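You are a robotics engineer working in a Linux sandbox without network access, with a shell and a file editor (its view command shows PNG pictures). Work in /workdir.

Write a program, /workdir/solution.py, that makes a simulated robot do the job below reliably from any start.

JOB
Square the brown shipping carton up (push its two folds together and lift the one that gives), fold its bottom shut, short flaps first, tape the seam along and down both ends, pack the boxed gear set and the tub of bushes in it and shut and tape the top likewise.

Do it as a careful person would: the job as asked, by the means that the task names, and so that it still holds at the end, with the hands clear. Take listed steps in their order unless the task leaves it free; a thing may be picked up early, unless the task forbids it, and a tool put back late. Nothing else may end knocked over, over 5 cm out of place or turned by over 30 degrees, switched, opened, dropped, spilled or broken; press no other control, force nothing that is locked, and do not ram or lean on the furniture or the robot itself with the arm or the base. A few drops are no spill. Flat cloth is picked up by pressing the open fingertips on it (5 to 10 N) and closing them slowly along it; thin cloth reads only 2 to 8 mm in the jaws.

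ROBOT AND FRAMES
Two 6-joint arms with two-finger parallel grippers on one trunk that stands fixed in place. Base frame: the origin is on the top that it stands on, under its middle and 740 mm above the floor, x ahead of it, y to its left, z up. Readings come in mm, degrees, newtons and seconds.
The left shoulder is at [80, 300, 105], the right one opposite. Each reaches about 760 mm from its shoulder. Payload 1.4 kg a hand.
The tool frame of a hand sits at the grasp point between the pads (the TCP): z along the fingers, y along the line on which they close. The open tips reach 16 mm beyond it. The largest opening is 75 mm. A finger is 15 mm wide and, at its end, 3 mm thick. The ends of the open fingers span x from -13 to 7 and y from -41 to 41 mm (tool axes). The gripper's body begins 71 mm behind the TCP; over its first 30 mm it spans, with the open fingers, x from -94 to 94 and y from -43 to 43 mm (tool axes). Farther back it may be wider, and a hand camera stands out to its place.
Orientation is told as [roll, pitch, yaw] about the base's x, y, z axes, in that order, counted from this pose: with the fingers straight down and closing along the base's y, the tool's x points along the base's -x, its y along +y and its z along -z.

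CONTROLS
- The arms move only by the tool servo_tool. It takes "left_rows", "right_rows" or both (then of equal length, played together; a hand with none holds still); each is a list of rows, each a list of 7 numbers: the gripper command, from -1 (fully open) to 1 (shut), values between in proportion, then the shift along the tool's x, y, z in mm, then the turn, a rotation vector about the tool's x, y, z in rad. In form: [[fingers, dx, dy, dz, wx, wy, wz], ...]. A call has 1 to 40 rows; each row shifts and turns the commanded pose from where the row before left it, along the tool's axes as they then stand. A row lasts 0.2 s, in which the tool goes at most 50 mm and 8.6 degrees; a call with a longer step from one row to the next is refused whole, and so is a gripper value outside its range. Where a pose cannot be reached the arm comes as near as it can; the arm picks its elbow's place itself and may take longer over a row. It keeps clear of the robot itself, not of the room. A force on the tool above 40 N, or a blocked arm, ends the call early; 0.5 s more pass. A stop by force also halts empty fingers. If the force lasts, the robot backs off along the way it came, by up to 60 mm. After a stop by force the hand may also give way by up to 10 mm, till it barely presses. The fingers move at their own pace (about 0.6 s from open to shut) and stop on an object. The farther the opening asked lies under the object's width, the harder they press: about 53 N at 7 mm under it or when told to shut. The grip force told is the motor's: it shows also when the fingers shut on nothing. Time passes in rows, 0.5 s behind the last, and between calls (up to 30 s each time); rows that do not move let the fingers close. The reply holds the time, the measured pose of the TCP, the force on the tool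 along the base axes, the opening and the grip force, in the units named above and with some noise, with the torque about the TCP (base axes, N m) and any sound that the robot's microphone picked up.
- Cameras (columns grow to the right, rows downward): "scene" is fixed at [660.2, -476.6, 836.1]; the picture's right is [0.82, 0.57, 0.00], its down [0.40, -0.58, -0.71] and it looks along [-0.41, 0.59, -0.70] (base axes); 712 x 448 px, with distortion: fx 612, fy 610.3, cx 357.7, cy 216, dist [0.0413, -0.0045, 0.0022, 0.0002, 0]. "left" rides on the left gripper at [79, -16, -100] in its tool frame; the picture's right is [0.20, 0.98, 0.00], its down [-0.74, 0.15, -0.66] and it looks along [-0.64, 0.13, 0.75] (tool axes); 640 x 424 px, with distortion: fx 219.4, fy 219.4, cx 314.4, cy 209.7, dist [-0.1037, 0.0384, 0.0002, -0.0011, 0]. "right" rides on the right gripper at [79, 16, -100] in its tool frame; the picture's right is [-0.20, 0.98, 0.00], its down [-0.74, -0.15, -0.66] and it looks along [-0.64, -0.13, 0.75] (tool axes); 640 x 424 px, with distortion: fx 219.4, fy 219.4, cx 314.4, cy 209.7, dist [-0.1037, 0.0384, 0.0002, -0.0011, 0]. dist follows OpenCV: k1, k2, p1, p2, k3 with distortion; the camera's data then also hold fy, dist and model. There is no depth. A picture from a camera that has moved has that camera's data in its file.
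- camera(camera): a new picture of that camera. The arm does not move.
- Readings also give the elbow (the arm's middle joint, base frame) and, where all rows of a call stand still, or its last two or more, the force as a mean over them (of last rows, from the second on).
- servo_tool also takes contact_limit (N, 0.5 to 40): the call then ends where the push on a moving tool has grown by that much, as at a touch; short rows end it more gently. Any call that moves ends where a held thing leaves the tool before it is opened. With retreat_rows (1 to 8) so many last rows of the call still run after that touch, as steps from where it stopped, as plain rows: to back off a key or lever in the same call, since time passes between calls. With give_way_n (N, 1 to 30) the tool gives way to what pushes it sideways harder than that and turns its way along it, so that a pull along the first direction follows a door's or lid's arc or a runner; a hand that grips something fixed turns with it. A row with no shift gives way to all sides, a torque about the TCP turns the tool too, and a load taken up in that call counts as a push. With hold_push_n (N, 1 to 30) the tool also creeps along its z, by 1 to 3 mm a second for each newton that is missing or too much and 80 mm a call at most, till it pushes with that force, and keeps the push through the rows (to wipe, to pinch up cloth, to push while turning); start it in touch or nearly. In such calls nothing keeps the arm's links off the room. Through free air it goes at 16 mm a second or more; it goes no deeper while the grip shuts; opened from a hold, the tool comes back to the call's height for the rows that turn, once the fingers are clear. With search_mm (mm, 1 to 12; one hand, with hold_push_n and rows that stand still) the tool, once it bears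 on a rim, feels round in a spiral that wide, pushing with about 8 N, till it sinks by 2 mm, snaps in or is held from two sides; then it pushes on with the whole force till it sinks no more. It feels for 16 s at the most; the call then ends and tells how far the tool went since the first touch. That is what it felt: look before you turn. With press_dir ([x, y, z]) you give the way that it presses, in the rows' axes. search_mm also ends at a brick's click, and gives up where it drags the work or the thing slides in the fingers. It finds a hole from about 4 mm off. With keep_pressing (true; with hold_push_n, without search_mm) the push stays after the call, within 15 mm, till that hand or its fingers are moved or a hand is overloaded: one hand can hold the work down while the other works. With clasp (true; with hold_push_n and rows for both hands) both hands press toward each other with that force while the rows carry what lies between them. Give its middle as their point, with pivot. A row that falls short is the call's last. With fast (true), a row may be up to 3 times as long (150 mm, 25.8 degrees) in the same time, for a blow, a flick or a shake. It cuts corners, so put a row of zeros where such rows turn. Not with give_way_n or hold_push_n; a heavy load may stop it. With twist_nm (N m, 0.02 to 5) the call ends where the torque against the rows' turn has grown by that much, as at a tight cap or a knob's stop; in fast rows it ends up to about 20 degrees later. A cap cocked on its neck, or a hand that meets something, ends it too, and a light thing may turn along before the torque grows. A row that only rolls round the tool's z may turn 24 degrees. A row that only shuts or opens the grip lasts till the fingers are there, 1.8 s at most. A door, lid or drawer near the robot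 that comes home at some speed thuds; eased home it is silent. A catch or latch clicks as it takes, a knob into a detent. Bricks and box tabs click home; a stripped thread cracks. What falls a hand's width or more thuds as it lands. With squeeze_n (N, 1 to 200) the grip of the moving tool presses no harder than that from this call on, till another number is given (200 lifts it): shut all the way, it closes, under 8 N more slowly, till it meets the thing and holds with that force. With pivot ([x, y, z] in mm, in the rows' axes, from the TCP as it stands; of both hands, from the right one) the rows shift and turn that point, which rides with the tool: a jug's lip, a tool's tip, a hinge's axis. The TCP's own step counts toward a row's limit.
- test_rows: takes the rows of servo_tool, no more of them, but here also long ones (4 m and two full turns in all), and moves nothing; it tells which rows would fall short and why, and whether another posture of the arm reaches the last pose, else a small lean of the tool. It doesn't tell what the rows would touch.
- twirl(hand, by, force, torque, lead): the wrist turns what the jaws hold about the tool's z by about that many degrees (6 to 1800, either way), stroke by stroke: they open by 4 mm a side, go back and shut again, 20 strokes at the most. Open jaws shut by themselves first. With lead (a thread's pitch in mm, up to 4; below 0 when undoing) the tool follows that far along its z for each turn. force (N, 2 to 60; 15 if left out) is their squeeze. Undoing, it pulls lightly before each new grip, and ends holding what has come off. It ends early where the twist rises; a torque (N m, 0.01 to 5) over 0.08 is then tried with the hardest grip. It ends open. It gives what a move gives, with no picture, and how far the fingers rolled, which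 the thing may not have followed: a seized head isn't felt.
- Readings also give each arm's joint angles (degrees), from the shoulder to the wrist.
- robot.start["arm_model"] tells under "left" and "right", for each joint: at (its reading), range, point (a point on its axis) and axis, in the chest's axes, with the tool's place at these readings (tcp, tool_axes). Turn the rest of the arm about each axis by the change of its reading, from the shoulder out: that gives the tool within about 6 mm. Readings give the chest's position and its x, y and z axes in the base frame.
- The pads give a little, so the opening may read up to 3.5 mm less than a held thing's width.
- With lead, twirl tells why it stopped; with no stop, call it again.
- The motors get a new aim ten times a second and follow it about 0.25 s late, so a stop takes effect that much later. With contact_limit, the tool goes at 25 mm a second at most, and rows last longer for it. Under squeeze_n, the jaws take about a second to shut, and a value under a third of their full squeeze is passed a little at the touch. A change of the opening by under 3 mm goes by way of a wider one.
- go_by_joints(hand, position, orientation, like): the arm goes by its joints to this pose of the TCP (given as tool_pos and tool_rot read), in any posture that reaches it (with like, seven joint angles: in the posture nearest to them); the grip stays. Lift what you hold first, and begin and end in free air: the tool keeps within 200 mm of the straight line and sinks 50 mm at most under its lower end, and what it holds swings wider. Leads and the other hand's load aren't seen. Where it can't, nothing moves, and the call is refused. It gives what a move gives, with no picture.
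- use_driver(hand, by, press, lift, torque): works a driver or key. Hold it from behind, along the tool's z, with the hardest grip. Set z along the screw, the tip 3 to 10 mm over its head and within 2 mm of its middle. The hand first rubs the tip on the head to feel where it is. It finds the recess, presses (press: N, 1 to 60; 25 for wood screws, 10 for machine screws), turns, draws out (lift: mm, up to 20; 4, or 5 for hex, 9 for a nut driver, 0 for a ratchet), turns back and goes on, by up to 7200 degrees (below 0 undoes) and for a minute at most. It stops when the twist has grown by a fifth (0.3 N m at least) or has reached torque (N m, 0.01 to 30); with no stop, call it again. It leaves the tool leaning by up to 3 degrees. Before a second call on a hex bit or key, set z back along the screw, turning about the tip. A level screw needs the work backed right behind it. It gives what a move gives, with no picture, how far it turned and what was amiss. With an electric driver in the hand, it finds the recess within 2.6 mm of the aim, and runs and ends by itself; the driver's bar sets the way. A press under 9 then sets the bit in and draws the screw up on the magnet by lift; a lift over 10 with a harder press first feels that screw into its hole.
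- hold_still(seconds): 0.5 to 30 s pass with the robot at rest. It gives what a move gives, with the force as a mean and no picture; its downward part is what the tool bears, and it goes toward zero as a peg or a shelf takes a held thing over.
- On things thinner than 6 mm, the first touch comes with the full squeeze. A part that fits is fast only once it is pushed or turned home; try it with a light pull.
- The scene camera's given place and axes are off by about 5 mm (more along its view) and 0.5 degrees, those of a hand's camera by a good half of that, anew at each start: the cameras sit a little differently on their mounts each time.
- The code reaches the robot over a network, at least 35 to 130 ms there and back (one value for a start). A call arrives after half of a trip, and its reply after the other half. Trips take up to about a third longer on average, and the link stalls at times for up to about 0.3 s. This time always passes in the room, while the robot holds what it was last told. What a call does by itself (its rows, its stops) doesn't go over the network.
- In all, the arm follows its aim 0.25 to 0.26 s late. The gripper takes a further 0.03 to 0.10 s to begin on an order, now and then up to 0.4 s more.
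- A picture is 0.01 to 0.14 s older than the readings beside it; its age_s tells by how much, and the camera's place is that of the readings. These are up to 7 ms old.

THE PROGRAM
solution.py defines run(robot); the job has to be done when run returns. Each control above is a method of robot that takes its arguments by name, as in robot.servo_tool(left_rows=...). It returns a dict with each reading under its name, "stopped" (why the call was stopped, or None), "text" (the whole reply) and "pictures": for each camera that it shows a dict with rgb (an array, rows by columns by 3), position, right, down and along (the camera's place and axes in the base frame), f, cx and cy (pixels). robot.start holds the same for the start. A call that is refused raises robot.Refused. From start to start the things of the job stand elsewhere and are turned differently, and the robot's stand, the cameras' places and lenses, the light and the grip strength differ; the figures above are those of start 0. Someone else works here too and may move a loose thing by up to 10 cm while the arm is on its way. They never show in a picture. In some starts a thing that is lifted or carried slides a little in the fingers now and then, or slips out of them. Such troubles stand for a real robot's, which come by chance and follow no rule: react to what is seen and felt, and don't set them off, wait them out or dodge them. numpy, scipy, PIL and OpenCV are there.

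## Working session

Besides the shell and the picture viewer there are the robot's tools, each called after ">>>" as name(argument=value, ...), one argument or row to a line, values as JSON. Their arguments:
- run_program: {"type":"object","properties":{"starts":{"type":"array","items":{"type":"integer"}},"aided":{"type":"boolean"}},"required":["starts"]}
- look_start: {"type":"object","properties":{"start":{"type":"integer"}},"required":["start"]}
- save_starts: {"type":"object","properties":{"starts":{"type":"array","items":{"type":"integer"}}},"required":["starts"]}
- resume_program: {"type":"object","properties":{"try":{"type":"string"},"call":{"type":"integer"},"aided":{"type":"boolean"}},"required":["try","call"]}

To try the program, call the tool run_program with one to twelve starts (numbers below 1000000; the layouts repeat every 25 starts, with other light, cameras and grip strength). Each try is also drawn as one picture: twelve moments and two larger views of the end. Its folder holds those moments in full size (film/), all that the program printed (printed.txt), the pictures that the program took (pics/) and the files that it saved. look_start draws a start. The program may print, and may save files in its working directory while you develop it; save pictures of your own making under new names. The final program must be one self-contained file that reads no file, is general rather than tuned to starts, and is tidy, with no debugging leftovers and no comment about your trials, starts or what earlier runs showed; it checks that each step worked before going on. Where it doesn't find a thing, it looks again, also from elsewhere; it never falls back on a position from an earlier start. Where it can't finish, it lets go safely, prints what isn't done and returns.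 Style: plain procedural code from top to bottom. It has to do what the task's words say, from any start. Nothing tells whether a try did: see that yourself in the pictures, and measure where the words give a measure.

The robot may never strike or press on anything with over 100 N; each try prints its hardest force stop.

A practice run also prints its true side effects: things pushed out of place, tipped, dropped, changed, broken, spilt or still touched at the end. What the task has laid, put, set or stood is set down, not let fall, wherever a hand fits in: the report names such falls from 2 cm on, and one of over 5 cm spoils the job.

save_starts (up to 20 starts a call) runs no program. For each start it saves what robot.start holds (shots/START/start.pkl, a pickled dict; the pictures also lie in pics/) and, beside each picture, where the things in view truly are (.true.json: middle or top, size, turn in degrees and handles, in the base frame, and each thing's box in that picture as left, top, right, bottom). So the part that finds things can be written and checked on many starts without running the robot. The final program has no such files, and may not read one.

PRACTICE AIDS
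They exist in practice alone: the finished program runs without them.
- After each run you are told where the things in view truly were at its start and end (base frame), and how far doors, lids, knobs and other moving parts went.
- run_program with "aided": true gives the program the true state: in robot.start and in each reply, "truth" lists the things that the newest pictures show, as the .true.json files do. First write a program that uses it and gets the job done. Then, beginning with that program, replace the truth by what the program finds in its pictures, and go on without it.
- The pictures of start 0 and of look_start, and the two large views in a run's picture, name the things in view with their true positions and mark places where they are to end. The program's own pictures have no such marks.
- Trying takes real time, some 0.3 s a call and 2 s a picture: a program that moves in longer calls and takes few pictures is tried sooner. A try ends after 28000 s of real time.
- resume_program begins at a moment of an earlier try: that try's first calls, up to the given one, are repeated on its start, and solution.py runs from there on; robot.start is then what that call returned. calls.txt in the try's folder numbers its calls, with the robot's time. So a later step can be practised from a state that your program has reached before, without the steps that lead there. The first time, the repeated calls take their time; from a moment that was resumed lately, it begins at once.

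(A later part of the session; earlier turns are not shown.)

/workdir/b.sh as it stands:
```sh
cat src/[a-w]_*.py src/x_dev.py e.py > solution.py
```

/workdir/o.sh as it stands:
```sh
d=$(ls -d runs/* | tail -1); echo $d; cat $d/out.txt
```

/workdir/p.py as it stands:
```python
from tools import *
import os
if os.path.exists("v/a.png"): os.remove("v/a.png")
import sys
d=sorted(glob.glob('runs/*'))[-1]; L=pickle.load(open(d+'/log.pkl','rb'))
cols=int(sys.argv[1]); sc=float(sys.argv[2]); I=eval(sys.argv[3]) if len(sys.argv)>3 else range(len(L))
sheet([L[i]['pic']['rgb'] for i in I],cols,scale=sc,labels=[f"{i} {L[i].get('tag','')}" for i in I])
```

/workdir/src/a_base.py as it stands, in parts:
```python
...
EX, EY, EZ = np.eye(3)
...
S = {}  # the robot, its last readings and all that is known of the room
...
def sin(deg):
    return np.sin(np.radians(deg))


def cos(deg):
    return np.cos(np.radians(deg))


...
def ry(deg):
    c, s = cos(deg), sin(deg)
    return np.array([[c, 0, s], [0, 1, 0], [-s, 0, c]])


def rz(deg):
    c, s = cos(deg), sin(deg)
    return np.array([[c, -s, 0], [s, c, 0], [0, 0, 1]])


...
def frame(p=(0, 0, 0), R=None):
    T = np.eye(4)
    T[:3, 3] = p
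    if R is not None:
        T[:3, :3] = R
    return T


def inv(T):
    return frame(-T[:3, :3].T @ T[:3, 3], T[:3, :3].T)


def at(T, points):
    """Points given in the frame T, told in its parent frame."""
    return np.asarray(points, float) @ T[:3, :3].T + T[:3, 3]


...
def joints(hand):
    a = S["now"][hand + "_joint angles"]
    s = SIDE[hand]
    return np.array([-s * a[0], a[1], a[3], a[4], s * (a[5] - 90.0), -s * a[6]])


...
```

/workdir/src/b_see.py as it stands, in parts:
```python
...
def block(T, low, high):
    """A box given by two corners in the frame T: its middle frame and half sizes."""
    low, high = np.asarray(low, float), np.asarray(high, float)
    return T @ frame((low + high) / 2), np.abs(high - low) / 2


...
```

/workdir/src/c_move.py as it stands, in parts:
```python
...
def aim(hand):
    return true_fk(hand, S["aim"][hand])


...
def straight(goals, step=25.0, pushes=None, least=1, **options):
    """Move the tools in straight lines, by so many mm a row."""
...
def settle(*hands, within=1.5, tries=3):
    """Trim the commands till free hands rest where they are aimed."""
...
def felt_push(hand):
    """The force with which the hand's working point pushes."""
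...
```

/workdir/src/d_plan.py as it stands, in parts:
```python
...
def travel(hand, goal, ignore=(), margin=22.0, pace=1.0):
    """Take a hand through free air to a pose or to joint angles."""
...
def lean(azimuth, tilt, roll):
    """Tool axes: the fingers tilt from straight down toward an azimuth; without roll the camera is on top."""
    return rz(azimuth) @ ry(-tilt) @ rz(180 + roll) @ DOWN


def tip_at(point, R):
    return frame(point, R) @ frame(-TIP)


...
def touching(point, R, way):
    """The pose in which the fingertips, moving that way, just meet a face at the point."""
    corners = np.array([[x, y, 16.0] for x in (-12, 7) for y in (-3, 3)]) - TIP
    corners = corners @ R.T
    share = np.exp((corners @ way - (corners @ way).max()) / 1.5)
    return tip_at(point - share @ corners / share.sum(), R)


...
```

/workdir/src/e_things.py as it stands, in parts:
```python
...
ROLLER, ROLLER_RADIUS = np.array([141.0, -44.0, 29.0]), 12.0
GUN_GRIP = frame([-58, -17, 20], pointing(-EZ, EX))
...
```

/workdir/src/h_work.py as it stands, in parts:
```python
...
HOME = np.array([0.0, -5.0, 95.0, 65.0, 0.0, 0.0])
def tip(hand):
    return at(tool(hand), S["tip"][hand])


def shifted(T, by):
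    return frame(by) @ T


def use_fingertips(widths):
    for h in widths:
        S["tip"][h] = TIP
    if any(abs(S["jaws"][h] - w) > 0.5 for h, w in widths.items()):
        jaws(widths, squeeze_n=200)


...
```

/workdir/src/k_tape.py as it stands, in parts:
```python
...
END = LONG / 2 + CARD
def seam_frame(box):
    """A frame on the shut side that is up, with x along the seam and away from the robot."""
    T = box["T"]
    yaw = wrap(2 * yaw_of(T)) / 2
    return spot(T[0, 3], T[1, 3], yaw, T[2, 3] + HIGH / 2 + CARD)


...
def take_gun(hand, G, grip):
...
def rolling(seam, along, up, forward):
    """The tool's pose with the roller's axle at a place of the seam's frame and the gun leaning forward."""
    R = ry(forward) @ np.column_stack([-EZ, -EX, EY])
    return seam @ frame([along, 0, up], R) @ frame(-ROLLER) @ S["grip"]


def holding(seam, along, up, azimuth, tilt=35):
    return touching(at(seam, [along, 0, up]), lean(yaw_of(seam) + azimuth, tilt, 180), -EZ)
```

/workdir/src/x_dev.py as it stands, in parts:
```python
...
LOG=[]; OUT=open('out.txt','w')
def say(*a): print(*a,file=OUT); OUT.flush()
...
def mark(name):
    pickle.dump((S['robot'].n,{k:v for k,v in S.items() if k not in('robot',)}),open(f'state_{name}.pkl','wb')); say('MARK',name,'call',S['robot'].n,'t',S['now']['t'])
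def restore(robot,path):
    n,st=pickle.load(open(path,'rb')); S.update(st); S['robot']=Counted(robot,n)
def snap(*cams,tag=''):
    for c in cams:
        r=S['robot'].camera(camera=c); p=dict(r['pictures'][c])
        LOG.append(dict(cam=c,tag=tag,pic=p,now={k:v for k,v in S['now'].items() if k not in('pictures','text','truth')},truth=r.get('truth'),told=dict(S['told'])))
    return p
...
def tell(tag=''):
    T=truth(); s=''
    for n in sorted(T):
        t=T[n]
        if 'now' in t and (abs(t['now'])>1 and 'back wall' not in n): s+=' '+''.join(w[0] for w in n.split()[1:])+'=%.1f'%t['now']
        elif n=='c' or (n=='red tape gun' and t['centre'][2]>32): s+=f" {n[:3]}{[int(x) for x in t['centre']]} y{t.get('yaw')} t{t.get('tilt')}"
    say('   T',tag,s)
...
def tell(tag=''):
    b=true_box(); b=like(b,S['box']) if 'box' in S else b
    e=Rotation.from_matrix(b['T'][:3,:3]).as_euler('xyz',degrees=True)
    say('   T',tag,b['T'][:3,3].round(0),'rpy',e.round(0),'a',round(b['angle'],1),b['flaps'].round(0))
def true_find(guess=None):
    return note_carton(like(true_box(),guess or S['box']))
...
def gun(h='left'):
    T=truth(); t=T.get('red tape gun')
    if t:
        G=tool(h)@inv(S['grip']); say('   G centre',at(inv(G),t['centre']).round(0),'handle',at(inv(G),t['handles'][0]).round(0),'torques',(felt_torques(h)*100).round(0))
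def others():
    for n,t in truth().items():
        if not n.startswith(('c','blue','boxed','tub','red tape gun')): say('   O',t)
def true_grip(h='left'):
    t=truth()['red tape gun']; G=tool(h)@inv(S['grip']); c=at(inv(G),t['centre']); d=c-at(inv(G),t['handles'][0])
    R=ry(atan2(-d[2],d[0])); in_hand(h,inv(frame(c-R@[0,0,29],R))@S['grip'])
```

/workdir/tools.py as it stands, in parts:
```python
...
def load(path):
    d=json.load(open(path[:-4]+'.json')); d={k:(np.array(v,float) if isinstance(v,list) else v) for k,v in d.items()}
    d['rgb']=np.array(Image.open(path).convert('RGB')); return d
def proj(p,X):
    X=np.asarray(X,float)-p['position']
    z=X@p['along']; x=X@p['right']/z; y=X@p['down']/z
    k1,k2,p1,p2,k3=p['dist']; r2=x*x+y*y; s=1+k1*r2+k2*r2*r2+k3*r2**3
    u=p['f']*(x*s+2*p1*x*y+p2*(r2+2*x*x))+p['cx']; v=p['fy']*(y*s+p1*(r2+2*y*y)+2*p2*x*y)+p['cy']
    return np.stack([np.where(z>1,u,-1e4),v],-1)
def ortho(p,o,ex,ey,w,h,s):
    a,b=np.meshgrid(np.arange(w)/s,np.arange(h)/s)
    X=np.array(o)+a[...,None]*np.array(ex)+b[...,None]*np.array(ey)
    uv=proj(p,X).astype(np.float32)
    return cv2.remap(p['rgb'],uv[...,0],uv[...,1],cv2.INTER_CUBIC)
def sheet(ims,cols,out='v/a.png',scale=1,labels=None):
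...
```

View /workdir/v/a.png

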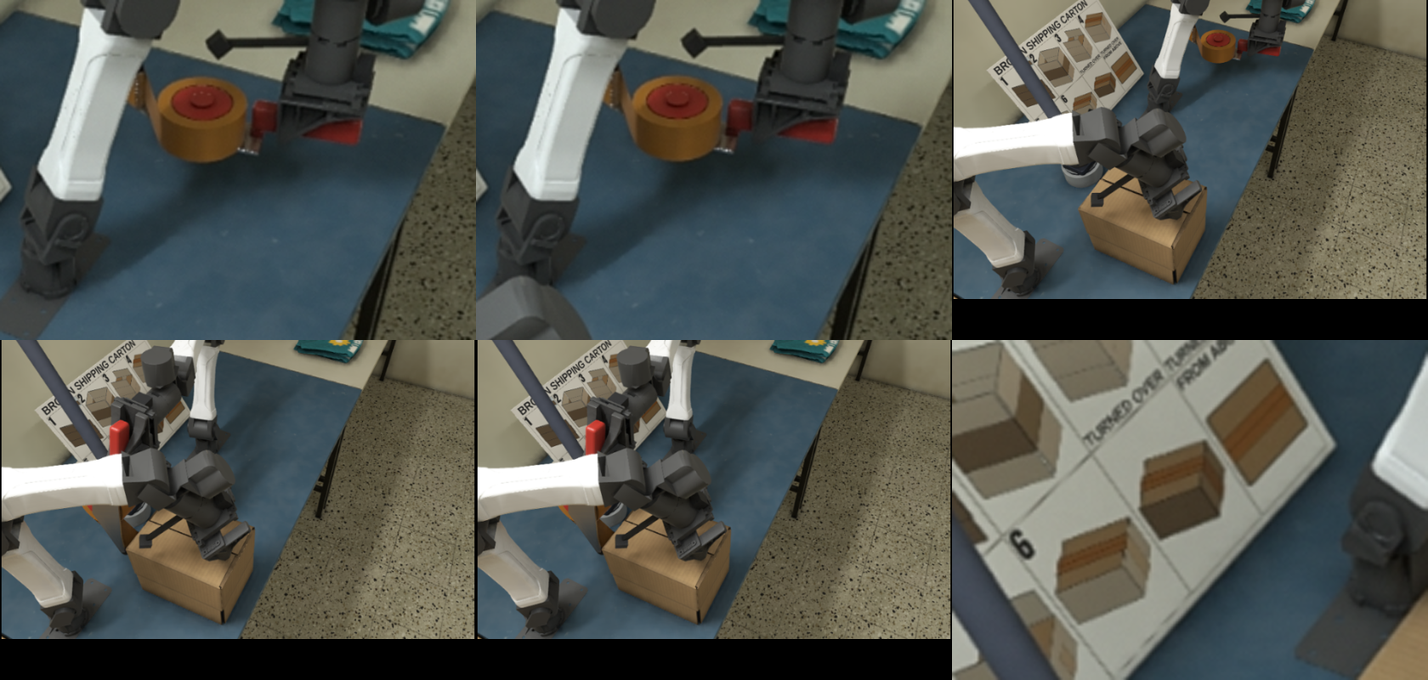

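```bash
cd /workdir; cat > e.py <<'E'
def trial(robot):
    global follow
    restore(robot,'/workdir/runs/039_start9/state_long.pkl')
    S['things']['poster']=[block(np.eye(4),[-260,-50,0],[-68,420,265])]
    travel('left',HOME)
    seam=seam_frame(S['box'])
    use_fingertips({'right':75})
    travel('right',holding(seam,60,65,30),margin=10); settle('right')
    straight({'right':holding(seam,60,5,35)},8)
    straight({'right':holding(seam,65,0,45)},5,{'right':-9*EZ}); snap('scene'); true_find()
    take_gun('left',frame([186,541,0],rz(-170)),GUN_GRIP@frame(R=ry(-8))); snap('scene'); gun(); tell()
    seam=seam_frame(S['box'])
    _f=follow
    def follow(paths,pushes=None,**o):
        for i in range(0,len(paths['left']),8):
            _f({'left':paths['left'][i:i+8]}); snap('scene'); say(joints('left').round()); gun()
        return True
    travel('left',rolling(seam,-END-12-25,-55,6),margin=25,pace=0.6); follow=_f
    mark('ready')
E
sh b.sh
```

```text
(no output)
```

>>> resume_program(
  try="039_start9",
  call=138,
  aided=true,
)

```text
start 9: the program ran to its end; ended at 349 s after 30 calls; force stops 0; side effects: order box back bottom is still touched; order box front bottom is still touched; order gun is still touched; picture: runs/042_start9/film.png
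truly, at the start (base frame, mm): brown shipping carton middle [215.0, 140.0, 2.0], turned 90.0 degrees; boxed gear set middle [346.0, -104.0, 18.0], turned 88.0 degrees; brown shipping carton inside top [257.0, 140.0, 79.0], turned 90.0 degrees; tub of bushes middle [132.0, -51.0, 19.0], turned 80.0 degrees; brown shipping carton back bottom flap middle [301.0, 290.0, 11.0], turned to 0.0 degrees (shut 90.0, open 0.0); blue plug middle [325.0, -444.0, 7.0], turned -90.0 degrees; brown shipping carton back wall middle [215.0, 290.0, 11.0], turned to 178.0 degrees (shut 90.0, open 0.0); brown shipping carton front bottom flap middle [301.0, 140.0, 2.0], turned to 0.0 degrees (shut 90.0, open 0.0); brown shipping carton left bottom flap middle [297.0, 110.0, 8.0], turned to 0.0 degrees (shut 90.0, open 0.0); blue plug middle [325.0, -496.0, 7.0], turned -90.0 degrees; brown shipping carton left wall middle [215.0, 110.0, 8.0], turned to 2.0 degrees (shut 90.0, open 0.0); brown shipping carton back top flap middle [129.0, 290.0, 11.0], turned to 0.0 degrees (shut 90.0, open 0.0); blue motor lead middle [201.0, -470.0, 3.0]; brown shipping carton front top flap middle [129.0, 140.0, 2.0], turned to 0.0 degrees (shut 90.0, open 0.0); brown shipping carton left top flap middle [133.0, 110.0, 8.0], turned to 0.0 degrees (shut 90.0, open 0.0); red tape gun middle [186.0, 541.0, 29.0], turned -170.0 degrees
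truly, at the end (base frame, mm): brown shipping carton middle [258.0, -168.0, 124.0], turned 2.0 degrees; boxed gear set middle [349.0, -310.0, 18.0], turned 88.0 degrees; brown shipping carton inside top [256.0, -91.0, 166.0], turned 2.0 degrees; brown shipping carton right bottom flap middle [326.0, -87.0, 168.0], turned to 90.0 degrees (shut 90.0, open 0.0); brown shipping carton back bottom flap middle [258.0, -52.0, 173.0], turned to 88.3 degrees (shut 90.0, open 0.0); brown shipping carton front bottom flap middle [257.0, -130.0, 172.0], turned to 90.3 degrees (shut 90.0, open 0.0); brown shipping carton right wall middle [364.0, -87.0, 124.0], turned to 88.3 degrees (shut 90.0, open 0.0); red tape gun middle [83.0, -96.0, 268.0], turned -164.0 degrees; brown shipping carton back wall middle [257.0, -14.0, 124.0], turned to 91.7 degrees (shut 90.0, open 0.0); brown shipping carton left bottom flap middle [189.0, -94.0, 168.0], turned to 90.0 degrees (shut 90.0, open 0.0); brown shipping carton right top flap middle [364.0, -87.0, 41.0], turned to -0.0 degrees (shut 90.0, open 0.0); brown shipping carton left wall middle [151.0, -95.0, 124.0], turned to 88.3 degrees (shut 90.0, open 0.0); brown shipping carton back top flap middle [257.0, -14.0, 38.0], turned to 0.3 degrees (shut 90.0, open 0.0); brown shipping carton front top flap middle [258.0, -167.0, 38.0], turned to 1.3 degrees (shut 90.0, open 0.0); brown shipping carton left top flap middle [151.0, -95.0, 42.0], turned to -0.0 degrees (shut 90.0, open 0.0)
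truly, parts that move: brown shipping carton back bottom flap turns from 90 (shut) to 0 (open) degrees: 0 at the start, -1.3 to 88.7 on the way, 88.3 at the end; brown shipping carton back wall turns from 90 (shut) to 0 (open) degrees: 178 at the start, 91.7 to 178 on the way, 91.7 at the end; brown shipping carton front bottom flap turns from 90 (shut) to 0 (open) degrees: 0 at the start, -1.4 to 90.3 on the way, 90.3 at the end; brown shipping carton left bottom flap turns from 90 (shut) to 0 (open) degrees: 0 at the start, 0 to 90 on the way, 90 at the end; brown shipping carton left wall turns from 90 (shut) to 0 (open) degrees: 2 at the start, 2 to 88.3 on the way, 88.3 at the end; brown shipping carton back top flap turns from 90 (shut) to 0 (open) degrees: 0 at the start, 0 to 1 on the way, 0.3 at the end; brown shipping carton front top flap turns from 90 (shut) to 0 (open) degrees: 0 at the start, 0 to 1.3 on the way, 1.3 at the end; brown shipping carton left top flap turns from 90 (shut) to 0 (open) degrees: 0 at the start, 0 to 0 on the way, -0 at the end
```

```bash
cd /workdir; sh o.sh; python3 p.py 4 0.5
```

```text
runs/042_start9
   G centre [ 0. -2. 28.] handle [-93. -20.  29.] torques [ 74.  11. -56.   1.  -4.   3.]
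   T  [258. -91. 123.] rpy [-0.  0.  2.] a 88.2 [90. 90. 90. 88. -0. -0.  1.  0.]
[31.  7. 89. 64. -1. 25.]
   G centre [ 1. -1. 28.] handle [-93. -20.  29.] torques [ 66.  -9. -50.   4.   7.  -0.]
[ 6. -3. 89. 55.  5.  7.]
   G centre [-1. -1. 27.] handle [-94. -18.  29.] torques [ 32.  10. -89.   5.   6.   0.]
[-19. -12.  90.  47.  10. -12.]
   G centre [-0.  1. 28.] handle [-93. -17.  30.] torques [   9.  -20. -109.    7.    5.   -1.]
[-43. -20.  90.  38.  15. -31.]
   G centre [-1.  1. 30.] handle [-94. -17.  31.] torques [  8. -93. -41.   0.   5.  -4.]
[-62. -23.  94.  18.  12. -44.]
   G centre [-3.  2. 31.] handle [-96. -16.  34.] torques [ 13.  41. 112. -12.  -3.   3.]
[-73. -18. 111. -10.  -7. -31.]
   G centre [-2.  2. 33.] handle [-96. -16.  35.] torques [ 26.  42. 117. -18.  -4.   1.]
[-77. -25. 131. -25. -11. -15.]
   G centre [-0.  0. 33.] handle [-94. -17.  35.] torques [ -13. -101.  151.   -7.    2.    2.]
MARK ready call 168 t 348.4
real 40
```

View /workdir/v/a.png

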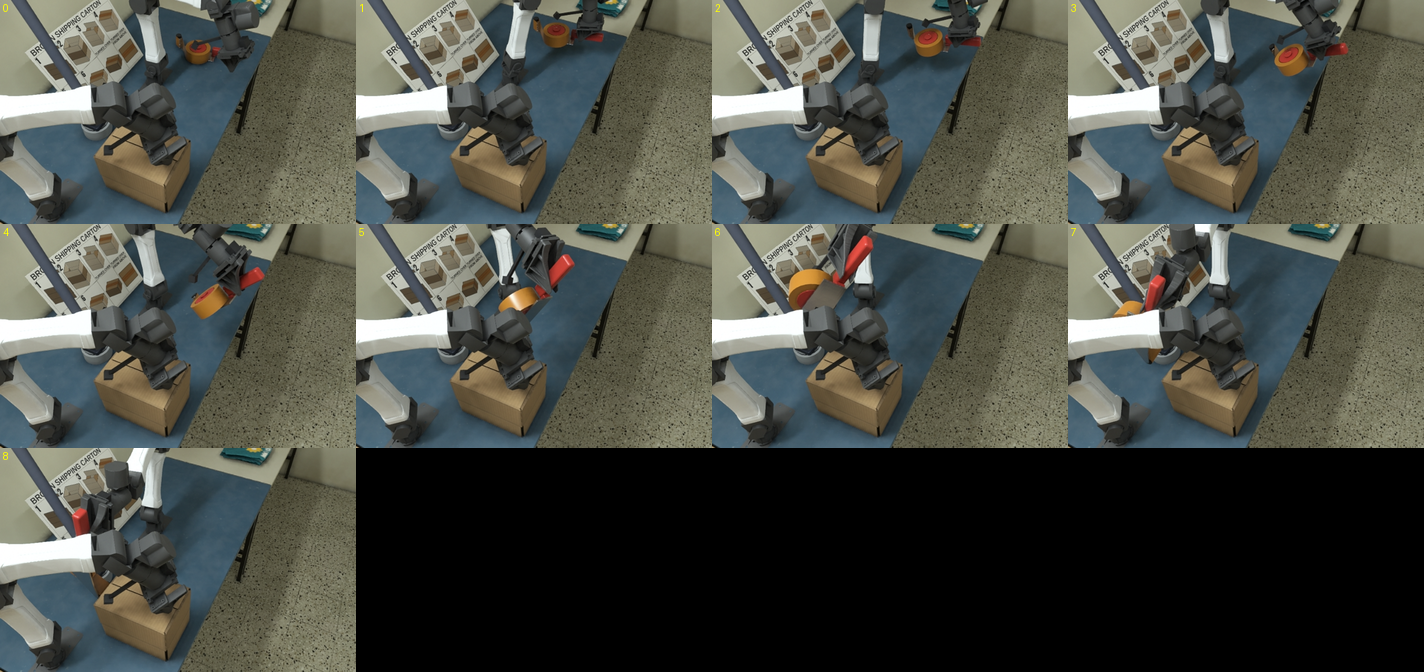

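```bash
cd /workdir; cat > e.py <<'E'
def trial(robot):
    restore(robot,'/workdir/runs/042_start9/state_ready.pkl')
    snap('scene'); LOG.clear(); true_grip(); true_find(); h='left'
    seam=seam_frame(S['box']); ex=seam[:3,0]; r=ROLLER_RADIUS
    def rep(tag): say(tag,'roller',at(inv(seam),tip(h)).round(0),'push',felt_push(h)); tell(); others()
    straight({h:rolling(seam,-END-r-15,-55,6)},6); settle(h); rep('near')
    straight({h:rolling(seam,-END-r,-55,6)},4); straight({h:rolling(seam,-END-r-2,-55,6)},4,{h:5*ex},least=4); rep('press')
    straight({h:rolling(seam,-END-r-2,-8,6)},5); rep('up')
    straight({h:rolling(seam,-END-r-2,-4,6)},5,{h:1.5*ex},least=3)
    straight({h:rolling(seam,-END-r-2,14,6)},4,{h:1.5*ex}); rep('over')
    straight({h:rolling(seam,-END+12,13,6)},4,{h:0.5*ex}); rep('in')
    straight({h:rolling(seam,-END+16,12,6)},4,{h:-5*EZ+.5*ex},least=4); rep('down')
    straight({h:rolling(seam,-70,r,3)},5); rep('along')
    straight({'right':shifted(aim('right'),[10,-20,40])},8,{'right':np.zeros(3)}); tell()
    travel('right',HOME,margin=10); snap('scene'); tell()
    mark('half')
    straight({h:rolling(seam,0,r,15)},6); rep('along')
    straight({h:rolling(seam,85,r,35)},6); rep('along'); snap('scene')
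    use_fingertips({'right':0})
    P=touching(at(seam,[-60,-40,0]),lean(60,35,180),-EZ)
    travel('right',shifted(P,25*EZ),margin=12); snap('right'); straight({'right':P},6); straight({'right':P},6,{'right':-10*EZ},least=3)
    mark('top')
    straight({h:rolling(seam,END-6,r,42)},4); rep('edge')
    straight({h:rolling(seam,END-2,r,42)},4,{h:-1.5*EZ+.5*ex},least=3)
    straight({h:rolling(seam,END+r+3,r,42)},4); rep('over')
    straight({h:rolling(seam,END+r+3,-12,45)},4,{h:-.5*EZ}); rep('in')
    straight({h:rolling(seam,END+r,-15,45)},4,{h:-.5*EZ-5*ex},least=4); rep('press'); snap('scene')
    straight({h:rolling(seam,END+r,-50,45)},4); rep('down'); snap('scene')
    mark('cut')
    for f in (35,25,15):
        straight({h:rolling(seam,END+r,-50,f)},6); rep('lean%d'%f)
    snap('scene')
    straight({h:rolling(seam,END+r+10,-50,15)},6,{h:0*ex},least=4); rep('off')
    straight({h:rolling(seam,END+r+60,-50,15)},6); rep('away'); snap('scene')
E
sh b.sh
```

```text
(no output)
```

>>> resume_program(
  try="042_start9",
  call=168,
  aided=true,
)

```text
start 9: the program ran to its end; ended at 407 s after 38 calls; force stops 0; side effects: order box front bottom is still touched; order gun is still touched; picture: runs/043_start9/film.png
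truly, at the start (base frame, mm): brown shipping carton middle [215.0, 140.0, 2.0], turned 90.0 degrees; boxed gear set middle [346.0, -104.0, 18.0], turned 88.0 degrees; brown shipping carton inside top [257.0, 140.0, 79.0], turned 90.0 degrees; tub of bushes middle [132.0, -51.0, 19.0], turned 80.0 degrees; brown shipping carton back bottom flap middle [301.0, 290.0, 11.0], turned to 0.0 degrees (shut 90.0, open 0.0); blue plug middle [325.0, -444.0, 7.0], turned -90.0 degrees; brown shipping carton back wall middle [215.0, 290.0, 11.0], turned to 178.0 degrees (shut 90.0, open 0.0); brown shipping carton front bottom flap middle [301.0, 140.0, 2.0], turned to 0.0 degrees (shut 90.0, open 0.0); brown shipping carton left bottom flap middle [297.0, 110.0, 8.0], turned to 0.0 degrees (shut 90.0, open 0.0); blue plug middle [325.0, -496.0, 7.0], turned -90.0 degrees; brown shipping carton left wall middle [215.0, 110.0, 8.0], turned to 2.0 degrees (shut 90.0, open 0.0); brown shipping carton back top flap middle [129.0, 290.0, 11.0], turned to 0.0 degrees (shut 90.0, open 0.0); blue motor lead middle [201.0, -470.0, 3.0]; brown shipping carton front top flap middle [129.0, 140.0, 2.0], turned to 0.0 degrees (shut 90.0, open 0.0); brown shipping carton left top flap middle [133.0, 110.0, 8.0], turned to 0.0 degrees (shut 90.0, open 0.0); red tape gun middle [186.0, 541.0, 29.0], turned -170.0 degrees
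truly, at the end (base frame, mm): brown shipping carton middle [257.0, -169.0, 124.0], turned 4.0 degrees; boxed gear set middle [349.0, -310.0, 18.0], turned 88.0 degrees; brown shipping carton inside top [252.0, -92.0, 166.0], turned 4.0 degrees; brown shipping carton left bottom flap middle [186.0, -97.0, 168.0], turned to 89.9 degrees (shut 90.0, open 0.0); brown shipping carton front bottom flap middle [255.0, -130.0, 172.0], turned to 90.2 degrees (shut 90.0, open 0.0); red tape gun middle [431.0, -87.0, 267.0], turned 179.0 degrees; brown shipping carton left wall middle [148.0, -98.0, 124.0], turned to 88.2 degrees (shut 90.0, open 0.0); brown shipping carton back bottom flap middle [254.0, -53.0, 172.0], turned to 90.2 degrees (shut 90.0, open 0.0); brown shipping carton right bottom flap middle [323.0, -86.0, 168.0], turned to 90.0 degrees (shut 90.0, open 0.0); brown shipping carton back wall middle [252.0, -15.0, 124.0], turned to 91.8 degrees (shut 90.0, open 0.0); brown shipping carton left top flap middle [148.0, -98.0, 42.0], turned to -0.0 degrees (shut 90.0, open 0.0); brown shipping carton front top flap middle [257.0, -168.0, 38.0], turned to 1.5 degrees (shut 90.0, open 0.0); brown shipping carton right wall middle [361.0, -85.0, 124.0], turned to 88.2 degrees (shut 90.0, open 0.0); brown shipping carton back top flap middle [252.0, -15.0, 38.0], turned to -0.1 degrees (shut 90.0, open 0.0); brown shipping carton right top flap middle [361.0, -85.0, 42.0], turned to -0.0 degrees (shut 90.0, open 0.0); blue plug middle [325.0, -444.0, 7.0], turned -90.0 degrees
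truly, parts that move: brown shipping carton back bottom flap turns from 90 (shut) to 0 (open) degrees: 0 at the start, 0 to 90.3 on the way, 90.2 at the end; brown shipping carton back wall turns from 90 (shut) to 0 (open) degrees: 178 at the start, 91.7 to 178 on the way, 91.8 at the end; brown shipping carton front bottom flap turns from 90 (shut) to 0 (open) degrees: 0 at the start, 0 to 90.3 on the way, 90.2 at the end; brown shipping carton left bottom flap turns from 90 (shut) to 0 (open) degrees: 0 at the start, 0 to 90 on the way, 89.9 at the end; brown shipping carton left wall turns from 90 (shut) to 0 (open) degrees: 2 at the start, 2 to 88.3 on the way, 88.2 at the end; brown shipping carton back top flap turns from 90 (shut) to 0 (open) degrees: 0 at the start, -0.3 to 1 on the way, -0.1 at the end; brown shipping carton front top flap turns from 90 (shut) to 0 (open) degrees: 0 at the start, 0 to 1.9 on the way, 1.5 at the end; brown shipping carton left top flap turns from 90 (shut) to 0 (open) degrees: 0 at the start, 0 to 0 on the way, -0 at the end
```

```bash
cd /workdir; sh o.sh; python3 p.py 3 0.7
```

```text
runs/043_start9
near roller [-138.    1.  -56.] push [ 0.  -0.3 -0.6]
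   T  [257. -91. 123.] rpy [0. 0. 2.] a 88.3 [90. 90. 90. 88. -0. -0.  1.  0.]
press roller [-124.    2.  -58.] push [ 5.   0.1 -0.1]
   T  [258. -91. 123.] rpy [0. 0. 2.] a 88.3 [90. 90. 90. 89. -0. -0.  1.  0.]
  ! 175 ['heard: rip']
up roller [-122.   -2.   -7.] push [ 4.8  0.8 -0.3]
   T  [260. -92. 124.] rpy [-0.  1.  3.] a 88.2 [90. 90. 90. 90. -0. -0.  1.  0.]
over roller [-118.   -1.   17.] push [ 0.8 -0.7 -1.1]
   T  [259. -92. 123.] rpy [0. 0. 3.] a 88.2 [90. 90. 90. 90. -0. -0.  1.  0.]
in roller [-97.   1.  13.] push [ 0.3 -0.5 -0.8]
   T  [259. -92. 123.] rpy [0. 0. 3.] a 88.2 [90. 90. 90. 90. -0. -0.  1.  0.]
  ! 179 ['heard: snap, rip']
down roller [-93.   1.  10.] push [ 0.3  0.5 -4.5]
   T  [259. -92. 123.] rpy [0. 0. 3.] a 88.2 [90. 90. 90. 90. -0. -0.  1.  0.]
  ! 180 ['heard: rip']
along roller [-68.   0.  10.] push [ 0.1  0.3 -4.8]
   T  [259. -92. 123.] rpy [0. 0. 3.] a 88.3 [90. 90. 90. 90. -0. -0.  1.  0.]
   T  [258. -94. 123.] rpy [-0.  0.  2.] a 88.3 [90. 90. 90. 90. -0. -0.  2. -0.]
   T  [258. -94. 123.] rpy [-0.  0.  2.] a 88.3 [90. 90. 90. 90. -0. -0.  2. -0.]
MARK half call 183 t 368.4
  ! 184 ['heard: rip, rip']
along roller [ 5. -2. 13.] push [-0.   0.2 -4.5]
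   T  [258. -94. 123.] rpy [-0.  0.  2.] a 88.2 [90. 90. 90. 90. -0. -0.  2. -0.]
  ! 185 ['heard: rip, rip, rip, rip, rip']
along roller [84. -4. 18.] push [ 0.3  0.7 -5.7]
   T  [258. -94. 123.] rpy [-0.  0.  2.] a 88.2 [90. 90. 90. 90. -0. -0.  2. -0.]
MARK top call 191 t 386.0
edge roller [116.   2.  10.] push [-0.6 -0.9 -4.3]
   T  [258. -94. 123.] rpy [-0.  0.  2.] a 88.2 [90. 90. 90. 90. -0. -0.  2. -0.]
  ! 193 ['heard: rip']
over roller [130.  -0.   4.] push [-0.1  0.1 -0.3]
   T  [258. -94. 123.] rpy [-0.  0.  2.] a 88.2 [90. 90. 90. 90. -0. -0.  2. -0.]
in roller [123.   1.  -8.] push [ 0.2 -0.2  0.2]
   T  [258. -94. 123.] rpy [-0.  0.  2.] a 88.2 [90. 90. 90. 90. -0. -0.  2. -0.]
  ! 196 ['heard: rip']
press roller [117.   4. -14.] push [-4.6 -0.7 -0.6]
   T  [258. -94. 123.] rpy [-0.  0.  2.] a 88.2 [90. 90. 90. 90. -0. -0.  2. -0.]
  ! 198 ['heard: rip']
down roller [117.   5. -46.] push [-4.4 -0.7 -0.7]
   T  [257. -93. 123.] rpy [-0. -0.  3.] a 88.2 [90. 90. 90. 90. -0. -0.  2. -0.]
MARK cut call 199 t 397.6
  ! 200 ['heard: snap']
lean35 roller [115.   1. -50.] push [-4.3 -0.1 -1.4]
   T  [256. -93. 123.] rpy [-0. -0.  3.] a 88.2 [90. 90. 90. 90. -0. -0.  2. -0.]
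lean25 roller [116.  -1. -43.] push [-4.2  0.1 -2.4]
   T  [254. -92. 123.] rpy [ 0. -0.  4.] a 88.2 [90. 90. 90. 90. -0. -0.  2. -0.]
lean15 roller [120.  -3. -36.] push [-4.2 -0.1 -3.8]
   T  [254. -92. 123.] rpy [-0. -0.  4.] a 88.2 [90. 90. 90. 90. -0. -0.  2. -0.]
off roller [130.  -2. -42.] push [ 0.1 -0.1 -2. ]
   T  [255. -92. 123.] rpy [-0. -0.  4.] a 88.2 [90. 90. 90. 90. -0. -0.  2. -0.]
away roller [177.  -1. -49.] push [ 0.2  0.1 -0.8]
   T  [255. -92. 123.] rpy [-0. -0.  4.] a 88.2 [90. 90. 90. 90. -0. -0.  2. -0.]
real 59
```

View /workdir/v/a.png

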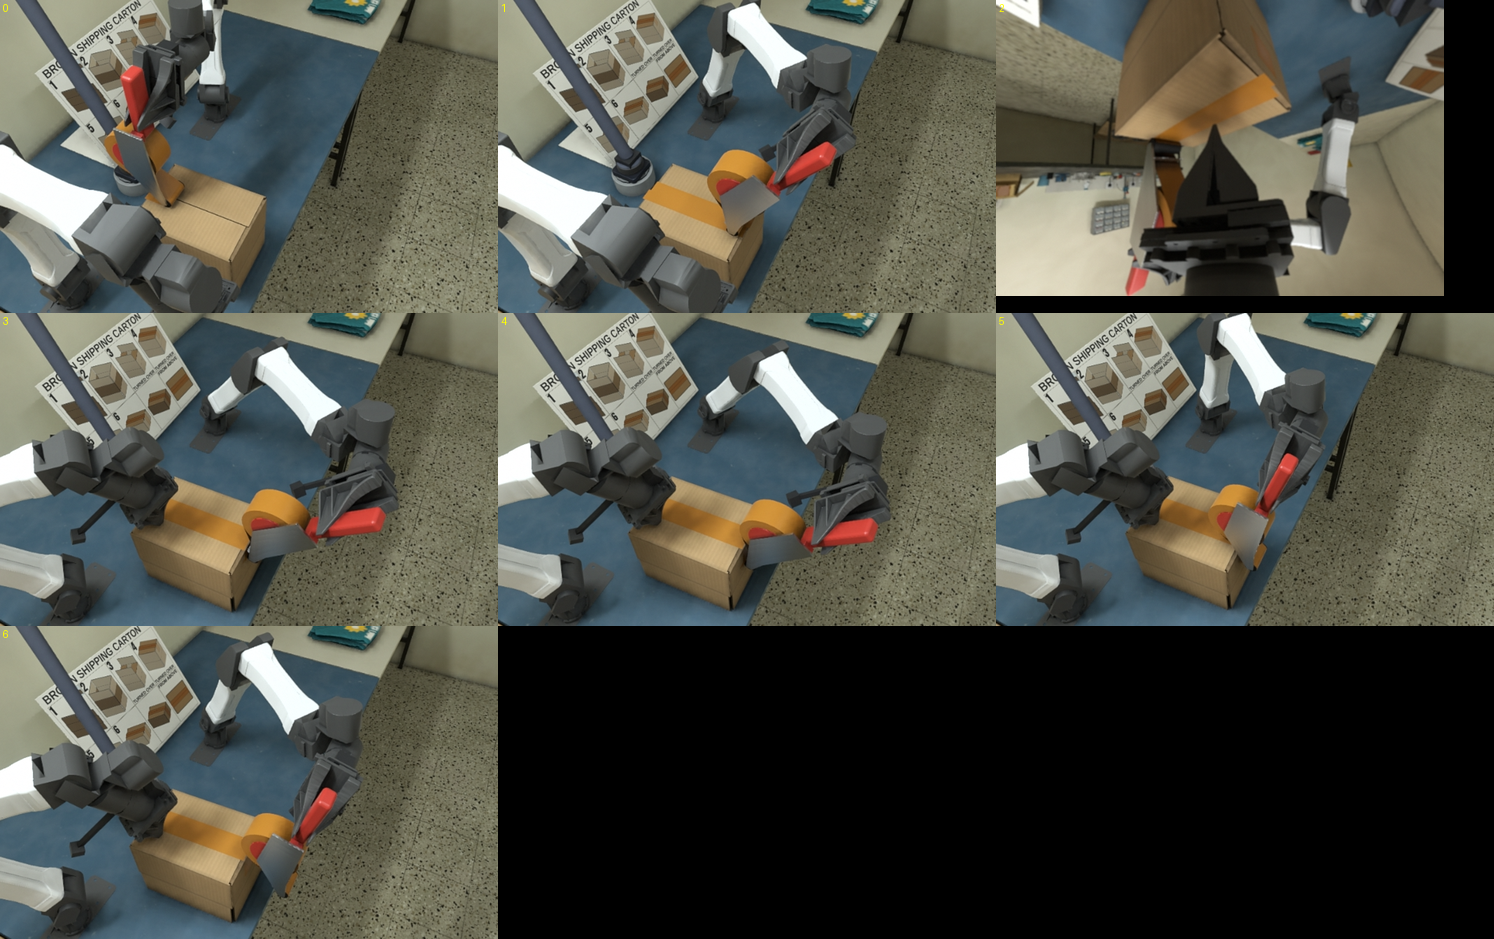

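```bash
cd /workdir; cat > e.py <<'E'
def trial(robot):
    restore(robot,'/workdir/runs/043_start9/state_half.pkl')
    h='left'; seam=seam_frame(S['box']); ex=seam[:3,0]; r=ROLLER_RADIUS
    def rep(tag): say(tag,'roller',at(inv(seam),tip(h)).round(0),'push',felt_push(h))
    x=-70
    for f in (4,3.3,2.7,2,1.3):
        straight({h:rolling(seam,x,r,3)},6,{h:-f*EZ},least=2); x+=12
        straight({h:rolling(seam,x,r,3)},4); rep('f%.1f'%f)
    straight({h:rolling(seam,x,r,3)},6,{h:-6*EZ},least=2); x+=20
    straight({h:rolling(seam,x,r,3)},4); rep('f6')
    straight({h:rolling(seam,x,r+5,3)},6,{h:0*EZ},least=3); rep('lift')
    for k in range(9):
        x+=6; straight({h:rolling(seam,x,r+5,3)},4); rep('free')
    straight({h:rolling(seam,90,r+5,3)},8); snap('scene')
    straight({h:rolling(seam,90,r,3)},6,{h:-6*EZ},least=4); rep('dab')
    straight({h:rolling(seam,90,r+5,3)},6,{h:0*EZ},least=3)
    for z in (15,25,35,45,60): straight({h:rolling(seam,90,r+z,3)},6); rep('rise')
    straight({h:rolling(seam,190,r+60,3)},16)
    travel('right',tip_at(at(seam,[0,70,70]),lean(75,25,180)),margin=12); snap('right','scene')
E
sh b.sh
```

```text
(no output)
```

>>> resume_program(
  try="043_start9",
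  call=183,
  aided=true,
)

```text
start 9: the program ran to its end; ended at 409 s after 35 calls; force stops 0; side effects: order gun is still touched; picture: runs/044_start9/film.png
truly, at the start (base frame, mm): brown shipping carton middle [215.0, 140.0, 2.0], turned 90.0 degrees; boxed gear set middle [346.0, -104.0, 18.0], turned 88.0 degrees; brown shipping carton inside top [257.0, 140.0, 79.0], turned 90.0 degrees; tub of bushes middle [132.0, -51.0, 19.0], turned 80.0 degrees; brown shipping carton back bottom flap middle [301.0, 290.0, 11.0], turned to 0.0 degrees (shut 90.0, open 0.0); blue plug middle [325.0, -444.0, 7.0], turned -90.0 degrees; brown shipping carton back wall middle [215.0, 290.0, 11.0], turned to 178.0 degrees (shut 90.0, open 0.0); brown shipping carton front bottom flap middle [301.0, 140.0, 2.0], turned to 0.0 degrees (shut 90.0, open 0.0); brown shipping carton left bottom flap middle [297.0, 110.0, 8.0], turned to 0.0 degrees (shut 90.0, open 0.0); blue plug middle [325.0, -496.0, 7.0], turned -90.0 degrees; brown shipping carton left wall middle [215.0, 110.0, 8.0], turned to 2.0 degrees (shut 90.0, open 0.0); brown shipping carton back top flap middle [129.0, 290.0, 11.0], turned to 0.0 degrees (shut 90.0, open 0.0); blue motor lead middle [201.0, -470.0, 3.0]; brown shipping carton front top flap middle [129.0, 140.0, 2.0], turned to 0.0 degrees (shut 90.0, open 0.0); brown shipping carton left top flap middle [133.0, 110.0, 8.0], turned to 0.0 degrees (shut 90.0, open 0.0); red tape gun middle [186.0, 541.0, 29.0], turned -170.0 degrees
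truly, at the end (base frame, mm): brown shipping carton middle [259.0, -171.0, 124.0], turned 2.0 degrees; brown shipping carton inside top [256.0, -94.0, 166.0], turned 2.0 degrees; red tape gun middle [412.0, -88.0, 384.0], turned 169.0 degrees; brown shipping carton back bottom flap middle [259.0, -55.0, 172.0], turned to 90.2 degrees (shut 90.0, open 0.0); brown shipping carton left bottom flap middle [190.0, -98.0, 168.0], turned to 89.9 degrees (shut 90.0, open 0.0); brown shipping carton right bottom flap middle [327.0, -90.0, 168.0], turned to 90.0 degrees (shut 90.0, open 0.0); brown shipping carton back wall middle [257.0, -17.0, 124.0], turned to 91.8 degrees (shut 90.0, open 0.0); brown shipping carton front bottom flap middle [258.0, -133.0, 172.0], turned to 90.2 degrees (shut 90.0, open 0.0); brown shipping carton left wall middle [152.0, -98.0, 124.0], turned to 88.2 degrees (shut 90.0, open 0.0); brown shipping carton right wall middle [365.0, -89.0, 124.0], turned to 88.2 degrees (shut 90.0, open 0.0); brown shipping carton right top flap middle [365.0, -90.0, 42.0], turned to -0.0 degrees (shut 90.0, open 0.0); brown shipping carton front top flap middle [259.0, -170.0, 38.0], turned to 1.7 degrees (shut 90.0, open 0.0)
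truly, parts that move: brown shipping carton back bottom flap turns from 90 (shut) to 0 (open) degrees: 0 at the start, 0 to 90.2 on the way, 90.2 at the end; brown shipping carton back wall turns from 90 (shut) to 0 (open) degrees: 178 at the start, 91.7 to 178 on the way, 91.8 at the end; brown shipping carton front bottom flap turns from 90 (shut) to 0 (open) degrees: 0 at the start, 0 to 90.3 on the way, 90.2 at the end; brown shipping carton left bottom flap turns from 90 (shut) to 0 (open) degrees: 0 at the start, 0 to 90 on the way, 89.9 at the end; brown shipping carton left wall turns from 90 (shut) to 0 (open) degrees: 2 at the start, 2 to 88.2 on the way, 88.2 at the end; brown shipping carton back top flap turns from 90 (shut) to 0 (open) degrees: 0 at the start, 0 to 0 on the way, 0 at the end; brown shipping carton front top flap turns from 90 (shut) to 0 (open) degrees: 0 at the start, 0 to 1.9 on the way, 1.7 at the end; brown shipping carton left top flap turns from 90 (shut) to 0 (open) degrees: 0 at the start, 0 to 0 on the way, 0 at the end
```

```bash
cd /workdir; sh o.sh; python3 -c "
from tools import *
d=sorted(glob.glob('runs/*'))[-1]; L=pickle.load(open(d+'/log.pkl','rb')); M=pickle.load(open('runs/043_start9/log.pkl','rb'))
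z=lambda x,s: cv2.resize(x,None,fx=s,fy=s,interpolation=cv2.INTER_CUBIC)
ims=[z(M[1]['pic']['rgb'][190:370,180:420],2.5),z(M[2]['pic']['rgb'][70:250,200:440],2.5),z(L[0]['pic']['rgb'][190:370,180:420],2.5)]+[l['pic']['rgb'] for l in L[1:2]]
sheet(ims,2)"
```

```text
runs/044_start9
f4.0 roller [-60.   0.  10.] push [-0.1  1.1 -3.1]
f3.3 roller [-50.  -1.  10.] push [ 0.3  0.8 -3.1]
f2.7 roller [-38.  -0.  11.] push [ 0.2  0.7 -2.5]
f2.0 roller [-27.  -0.  11.] push [ 0.3  0.6 -2.1]
f1.3 roller [-15.  -1.  11.] push [ 0.4  0.8 -1.3]
  ! 194 ['heard: snap, rip']
  ! 195 ['heard: rip']
f6 roller [ 7. -1. 11.] push [ 0.1  1.4 -4.8]
lift roller [ 5.  1. 13.] push [ 0.3  0.1 -0.1]
free roller [10.  0. 16.] push [ 0.4 -0.1 -0.4]
free roller [16.  1. 14.] push [0.4 0.4 0.2]
free roller [23.  2. 14.] push [0.3 0.  0.1]
free roller [29.  1. 14.] push [0.2 0.1 0. ]
free roller [34.  0. 13.] push [0.4 0.6 0.1]
free roller [41.  1. 17.] push [ 0.3 -0.1 -0.5]
free roller [45.  1. 14.] push [0.4 0.4 0. ]
free roller [51.  2. 14.] push [ 0.3  0.  -0.1]
free roller [59.  2. 14.] push [ 0.2 -0.1 -0.2]
  ! 208 ['heard: snap, rip']
dab roller [86. -0. 12.] push [ 0.1  0.1 -5.7]
rise roller [85. -0. 30.] push [ 0.3 -0.4 -1. ]
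rise roller [85. -0. 38.] push [ 0.3 -0.2 -0.9]
rise roller [86.  0. 49.] push [ 0.3 -0.5 -1.1]
rise roller [86. -0. 59.] push [ 0.3 -0.3 -1. ]
rise roller [85. -0. 74.] push [ 0.3 -0.  -0.9]
  ! 215 ['heard: snap']
real 35
```

View /workdir/v/a.png

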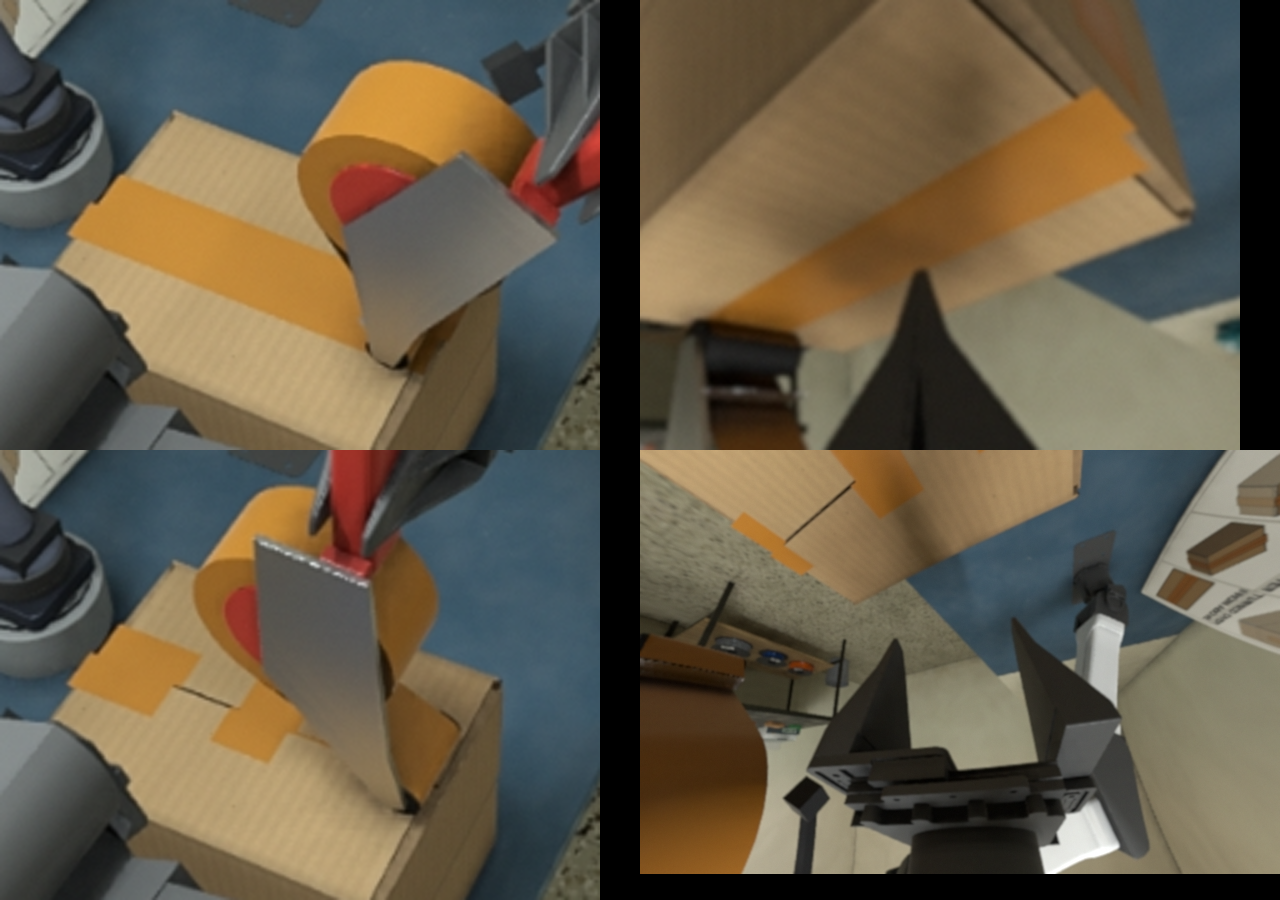

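```bash
cd /workdir; python3 - <<'E'
from tools import *
ims=[];lab=[]
for k in range(25):
    T={}
    for c in ('scene','left','right'):
        for t in json.load(open(f'shots/{k}/pics/000_{c}.true.json'))['things']: T[t['name']]=t
    g=T.get('red tape gun'); 
    o=[(n[:14],[int(v) for v in t['centre'][:2]],int(t.get('yaw',0))) for n,t in T.items() if not n.startswith('brown shipping carton ') and 'centre' in t and not n.startswith('blue plug')]
    if k in (4,5,6,12,15,22,23,24,17): print(k,o)
    if g:
        p=load(f'shots/{k}/pics/000_scene.png'); d=np.array(g['centre'])-p['position']
        a=np.radians(g['yaw']); ex=np.array([np.cos(a),np.sin(a),0]); ey=np.array([-np.sin(a),np.cos(a),0])
        for c in ('left','right'):
            p=load(f'shots/{k}/pics/000_{c}.png')
M=pickle.load(open('runs/043_start9/log.pkl','rb'))
for f in glob.glob('runs/00[1-5]*/log.pkl'):
    for i,l in enumerate(pickle.load(open(f,'rb'))):
        g=[t for t in (l.get('truth') or []) if t['name']=='red tape gun']
        if not g or l['cam']=='scene': continue
        g=g[0]; p={k:(np.array(v,float) if isinstance(v,list) else v) for k,v in l['pic'].items()}
        a=np.radians(g['yaw']); ex=np.array([np.cos(a),np.sin(a),0]); ey=np.array([-np.sin(a),np.cos(a),0]); c=np.array(g['centre'])
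        uv=proj(p,c+140*ex-45*ey); d=np.linalg.norm(c+140*ex-45*ey-p['position'])
        if 20<uv[0]<620 and 20<uv[1]<400 and d<330: print(f,i,round(d),(p['position']-c)@ex,(p['position']-c)@ey); ims.append(ortho(p,c+[0,0,25]-170*ex+90*ey,ex,-ey,700,360,2)); lab.append(f[5:8]+' %d'%i)
sheet(ims[:4],2,labels=lab)
E
```

```text
4 [('brown shipping', [129, -94], -88), ('boxed gear set', [231, 242], 177), ('tub of bushes', [196, 110], -18), ('red tape gun', [238, -459], 13), ('carton leaflet', [507, -64], -86), ('blue motor lea', [149, 520], 0)]
5 [('brown shipping', [153, -117], -109), ('boxed gear set', [87, 91], 99), ('tub of bushes', [185, 147], 144), ('carton leaflet', [447, -184], -92), ('red tape gun', [254, -521], -8), ('blue motor lea', [149, 520], 0)]
6 [('boxed gear set', [175, 201], -137), ('tub of bushes', [144, 93], 86), ('red tape gun', [224, -470], 11), ('carton leaflet', [464, -108], -100), ('blue motor lea', [149, 520], 0)]
12 [('brown shipping', [124, -107], -90), ('boxed gear set', [111, 97], 78), ('tub of bushes', [216, 163], -137), ('carton leaflet', [501, -91], -93), ('red tape gun', [152, -465], -4), ('blue motor lea', [149, 520], 0)]
15 [('brown shipping', [167, -126], -73), ('boxed gear set', [43, 131], 135), ('tub of bushes', [209, 141], -153), ('carton leaflet', [482, -238], -96), ('red tape gun', [133, -522], 17), ('blue motor lea', [149, 520], 0)]
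17 [('boxed gear set', [181, -52], -67), ('blue motor lea', [101, -470], 0)]
22 [('brown shipping', [149, -34], -113), ('boxed gear set', [222, 213], 153), ('tub of bushes', [8, 124], 116), ('red tape gun', [290, -381], -2), ('carton leaflet', [441, 65], -87), ('blue motor lea', [149, 620], 0)]
23 [('brown shipping', [112, -65], -93), ('boxed gear set', [181, 119], 98), ('tub of bushes', [56, 149], 144), ('carton leaflet', [471, -228], -83), ('red tape gun', [166, -533], 21), ('blue motor lea', [149, 520], 0)]
24 [('brown shipping', [140, -125], -104), ('boxed gear set', [116, 143], -33), ('tub of bushes', [226, 135], 21), ('red tape gun', [180, -513], 28), ('carton leaflet', [482, -78], -102), ('blue motor lea', [149, 520], 0)]Traceback (most recent call last):
  File "<stdin>", line 24, in <module>
  File "/workdir/tools.py", line 20, in sheet
    w=max(i.width for i in ims); h=max(i.height for i in ims)
ValueError: max() iterable argument is empty
```

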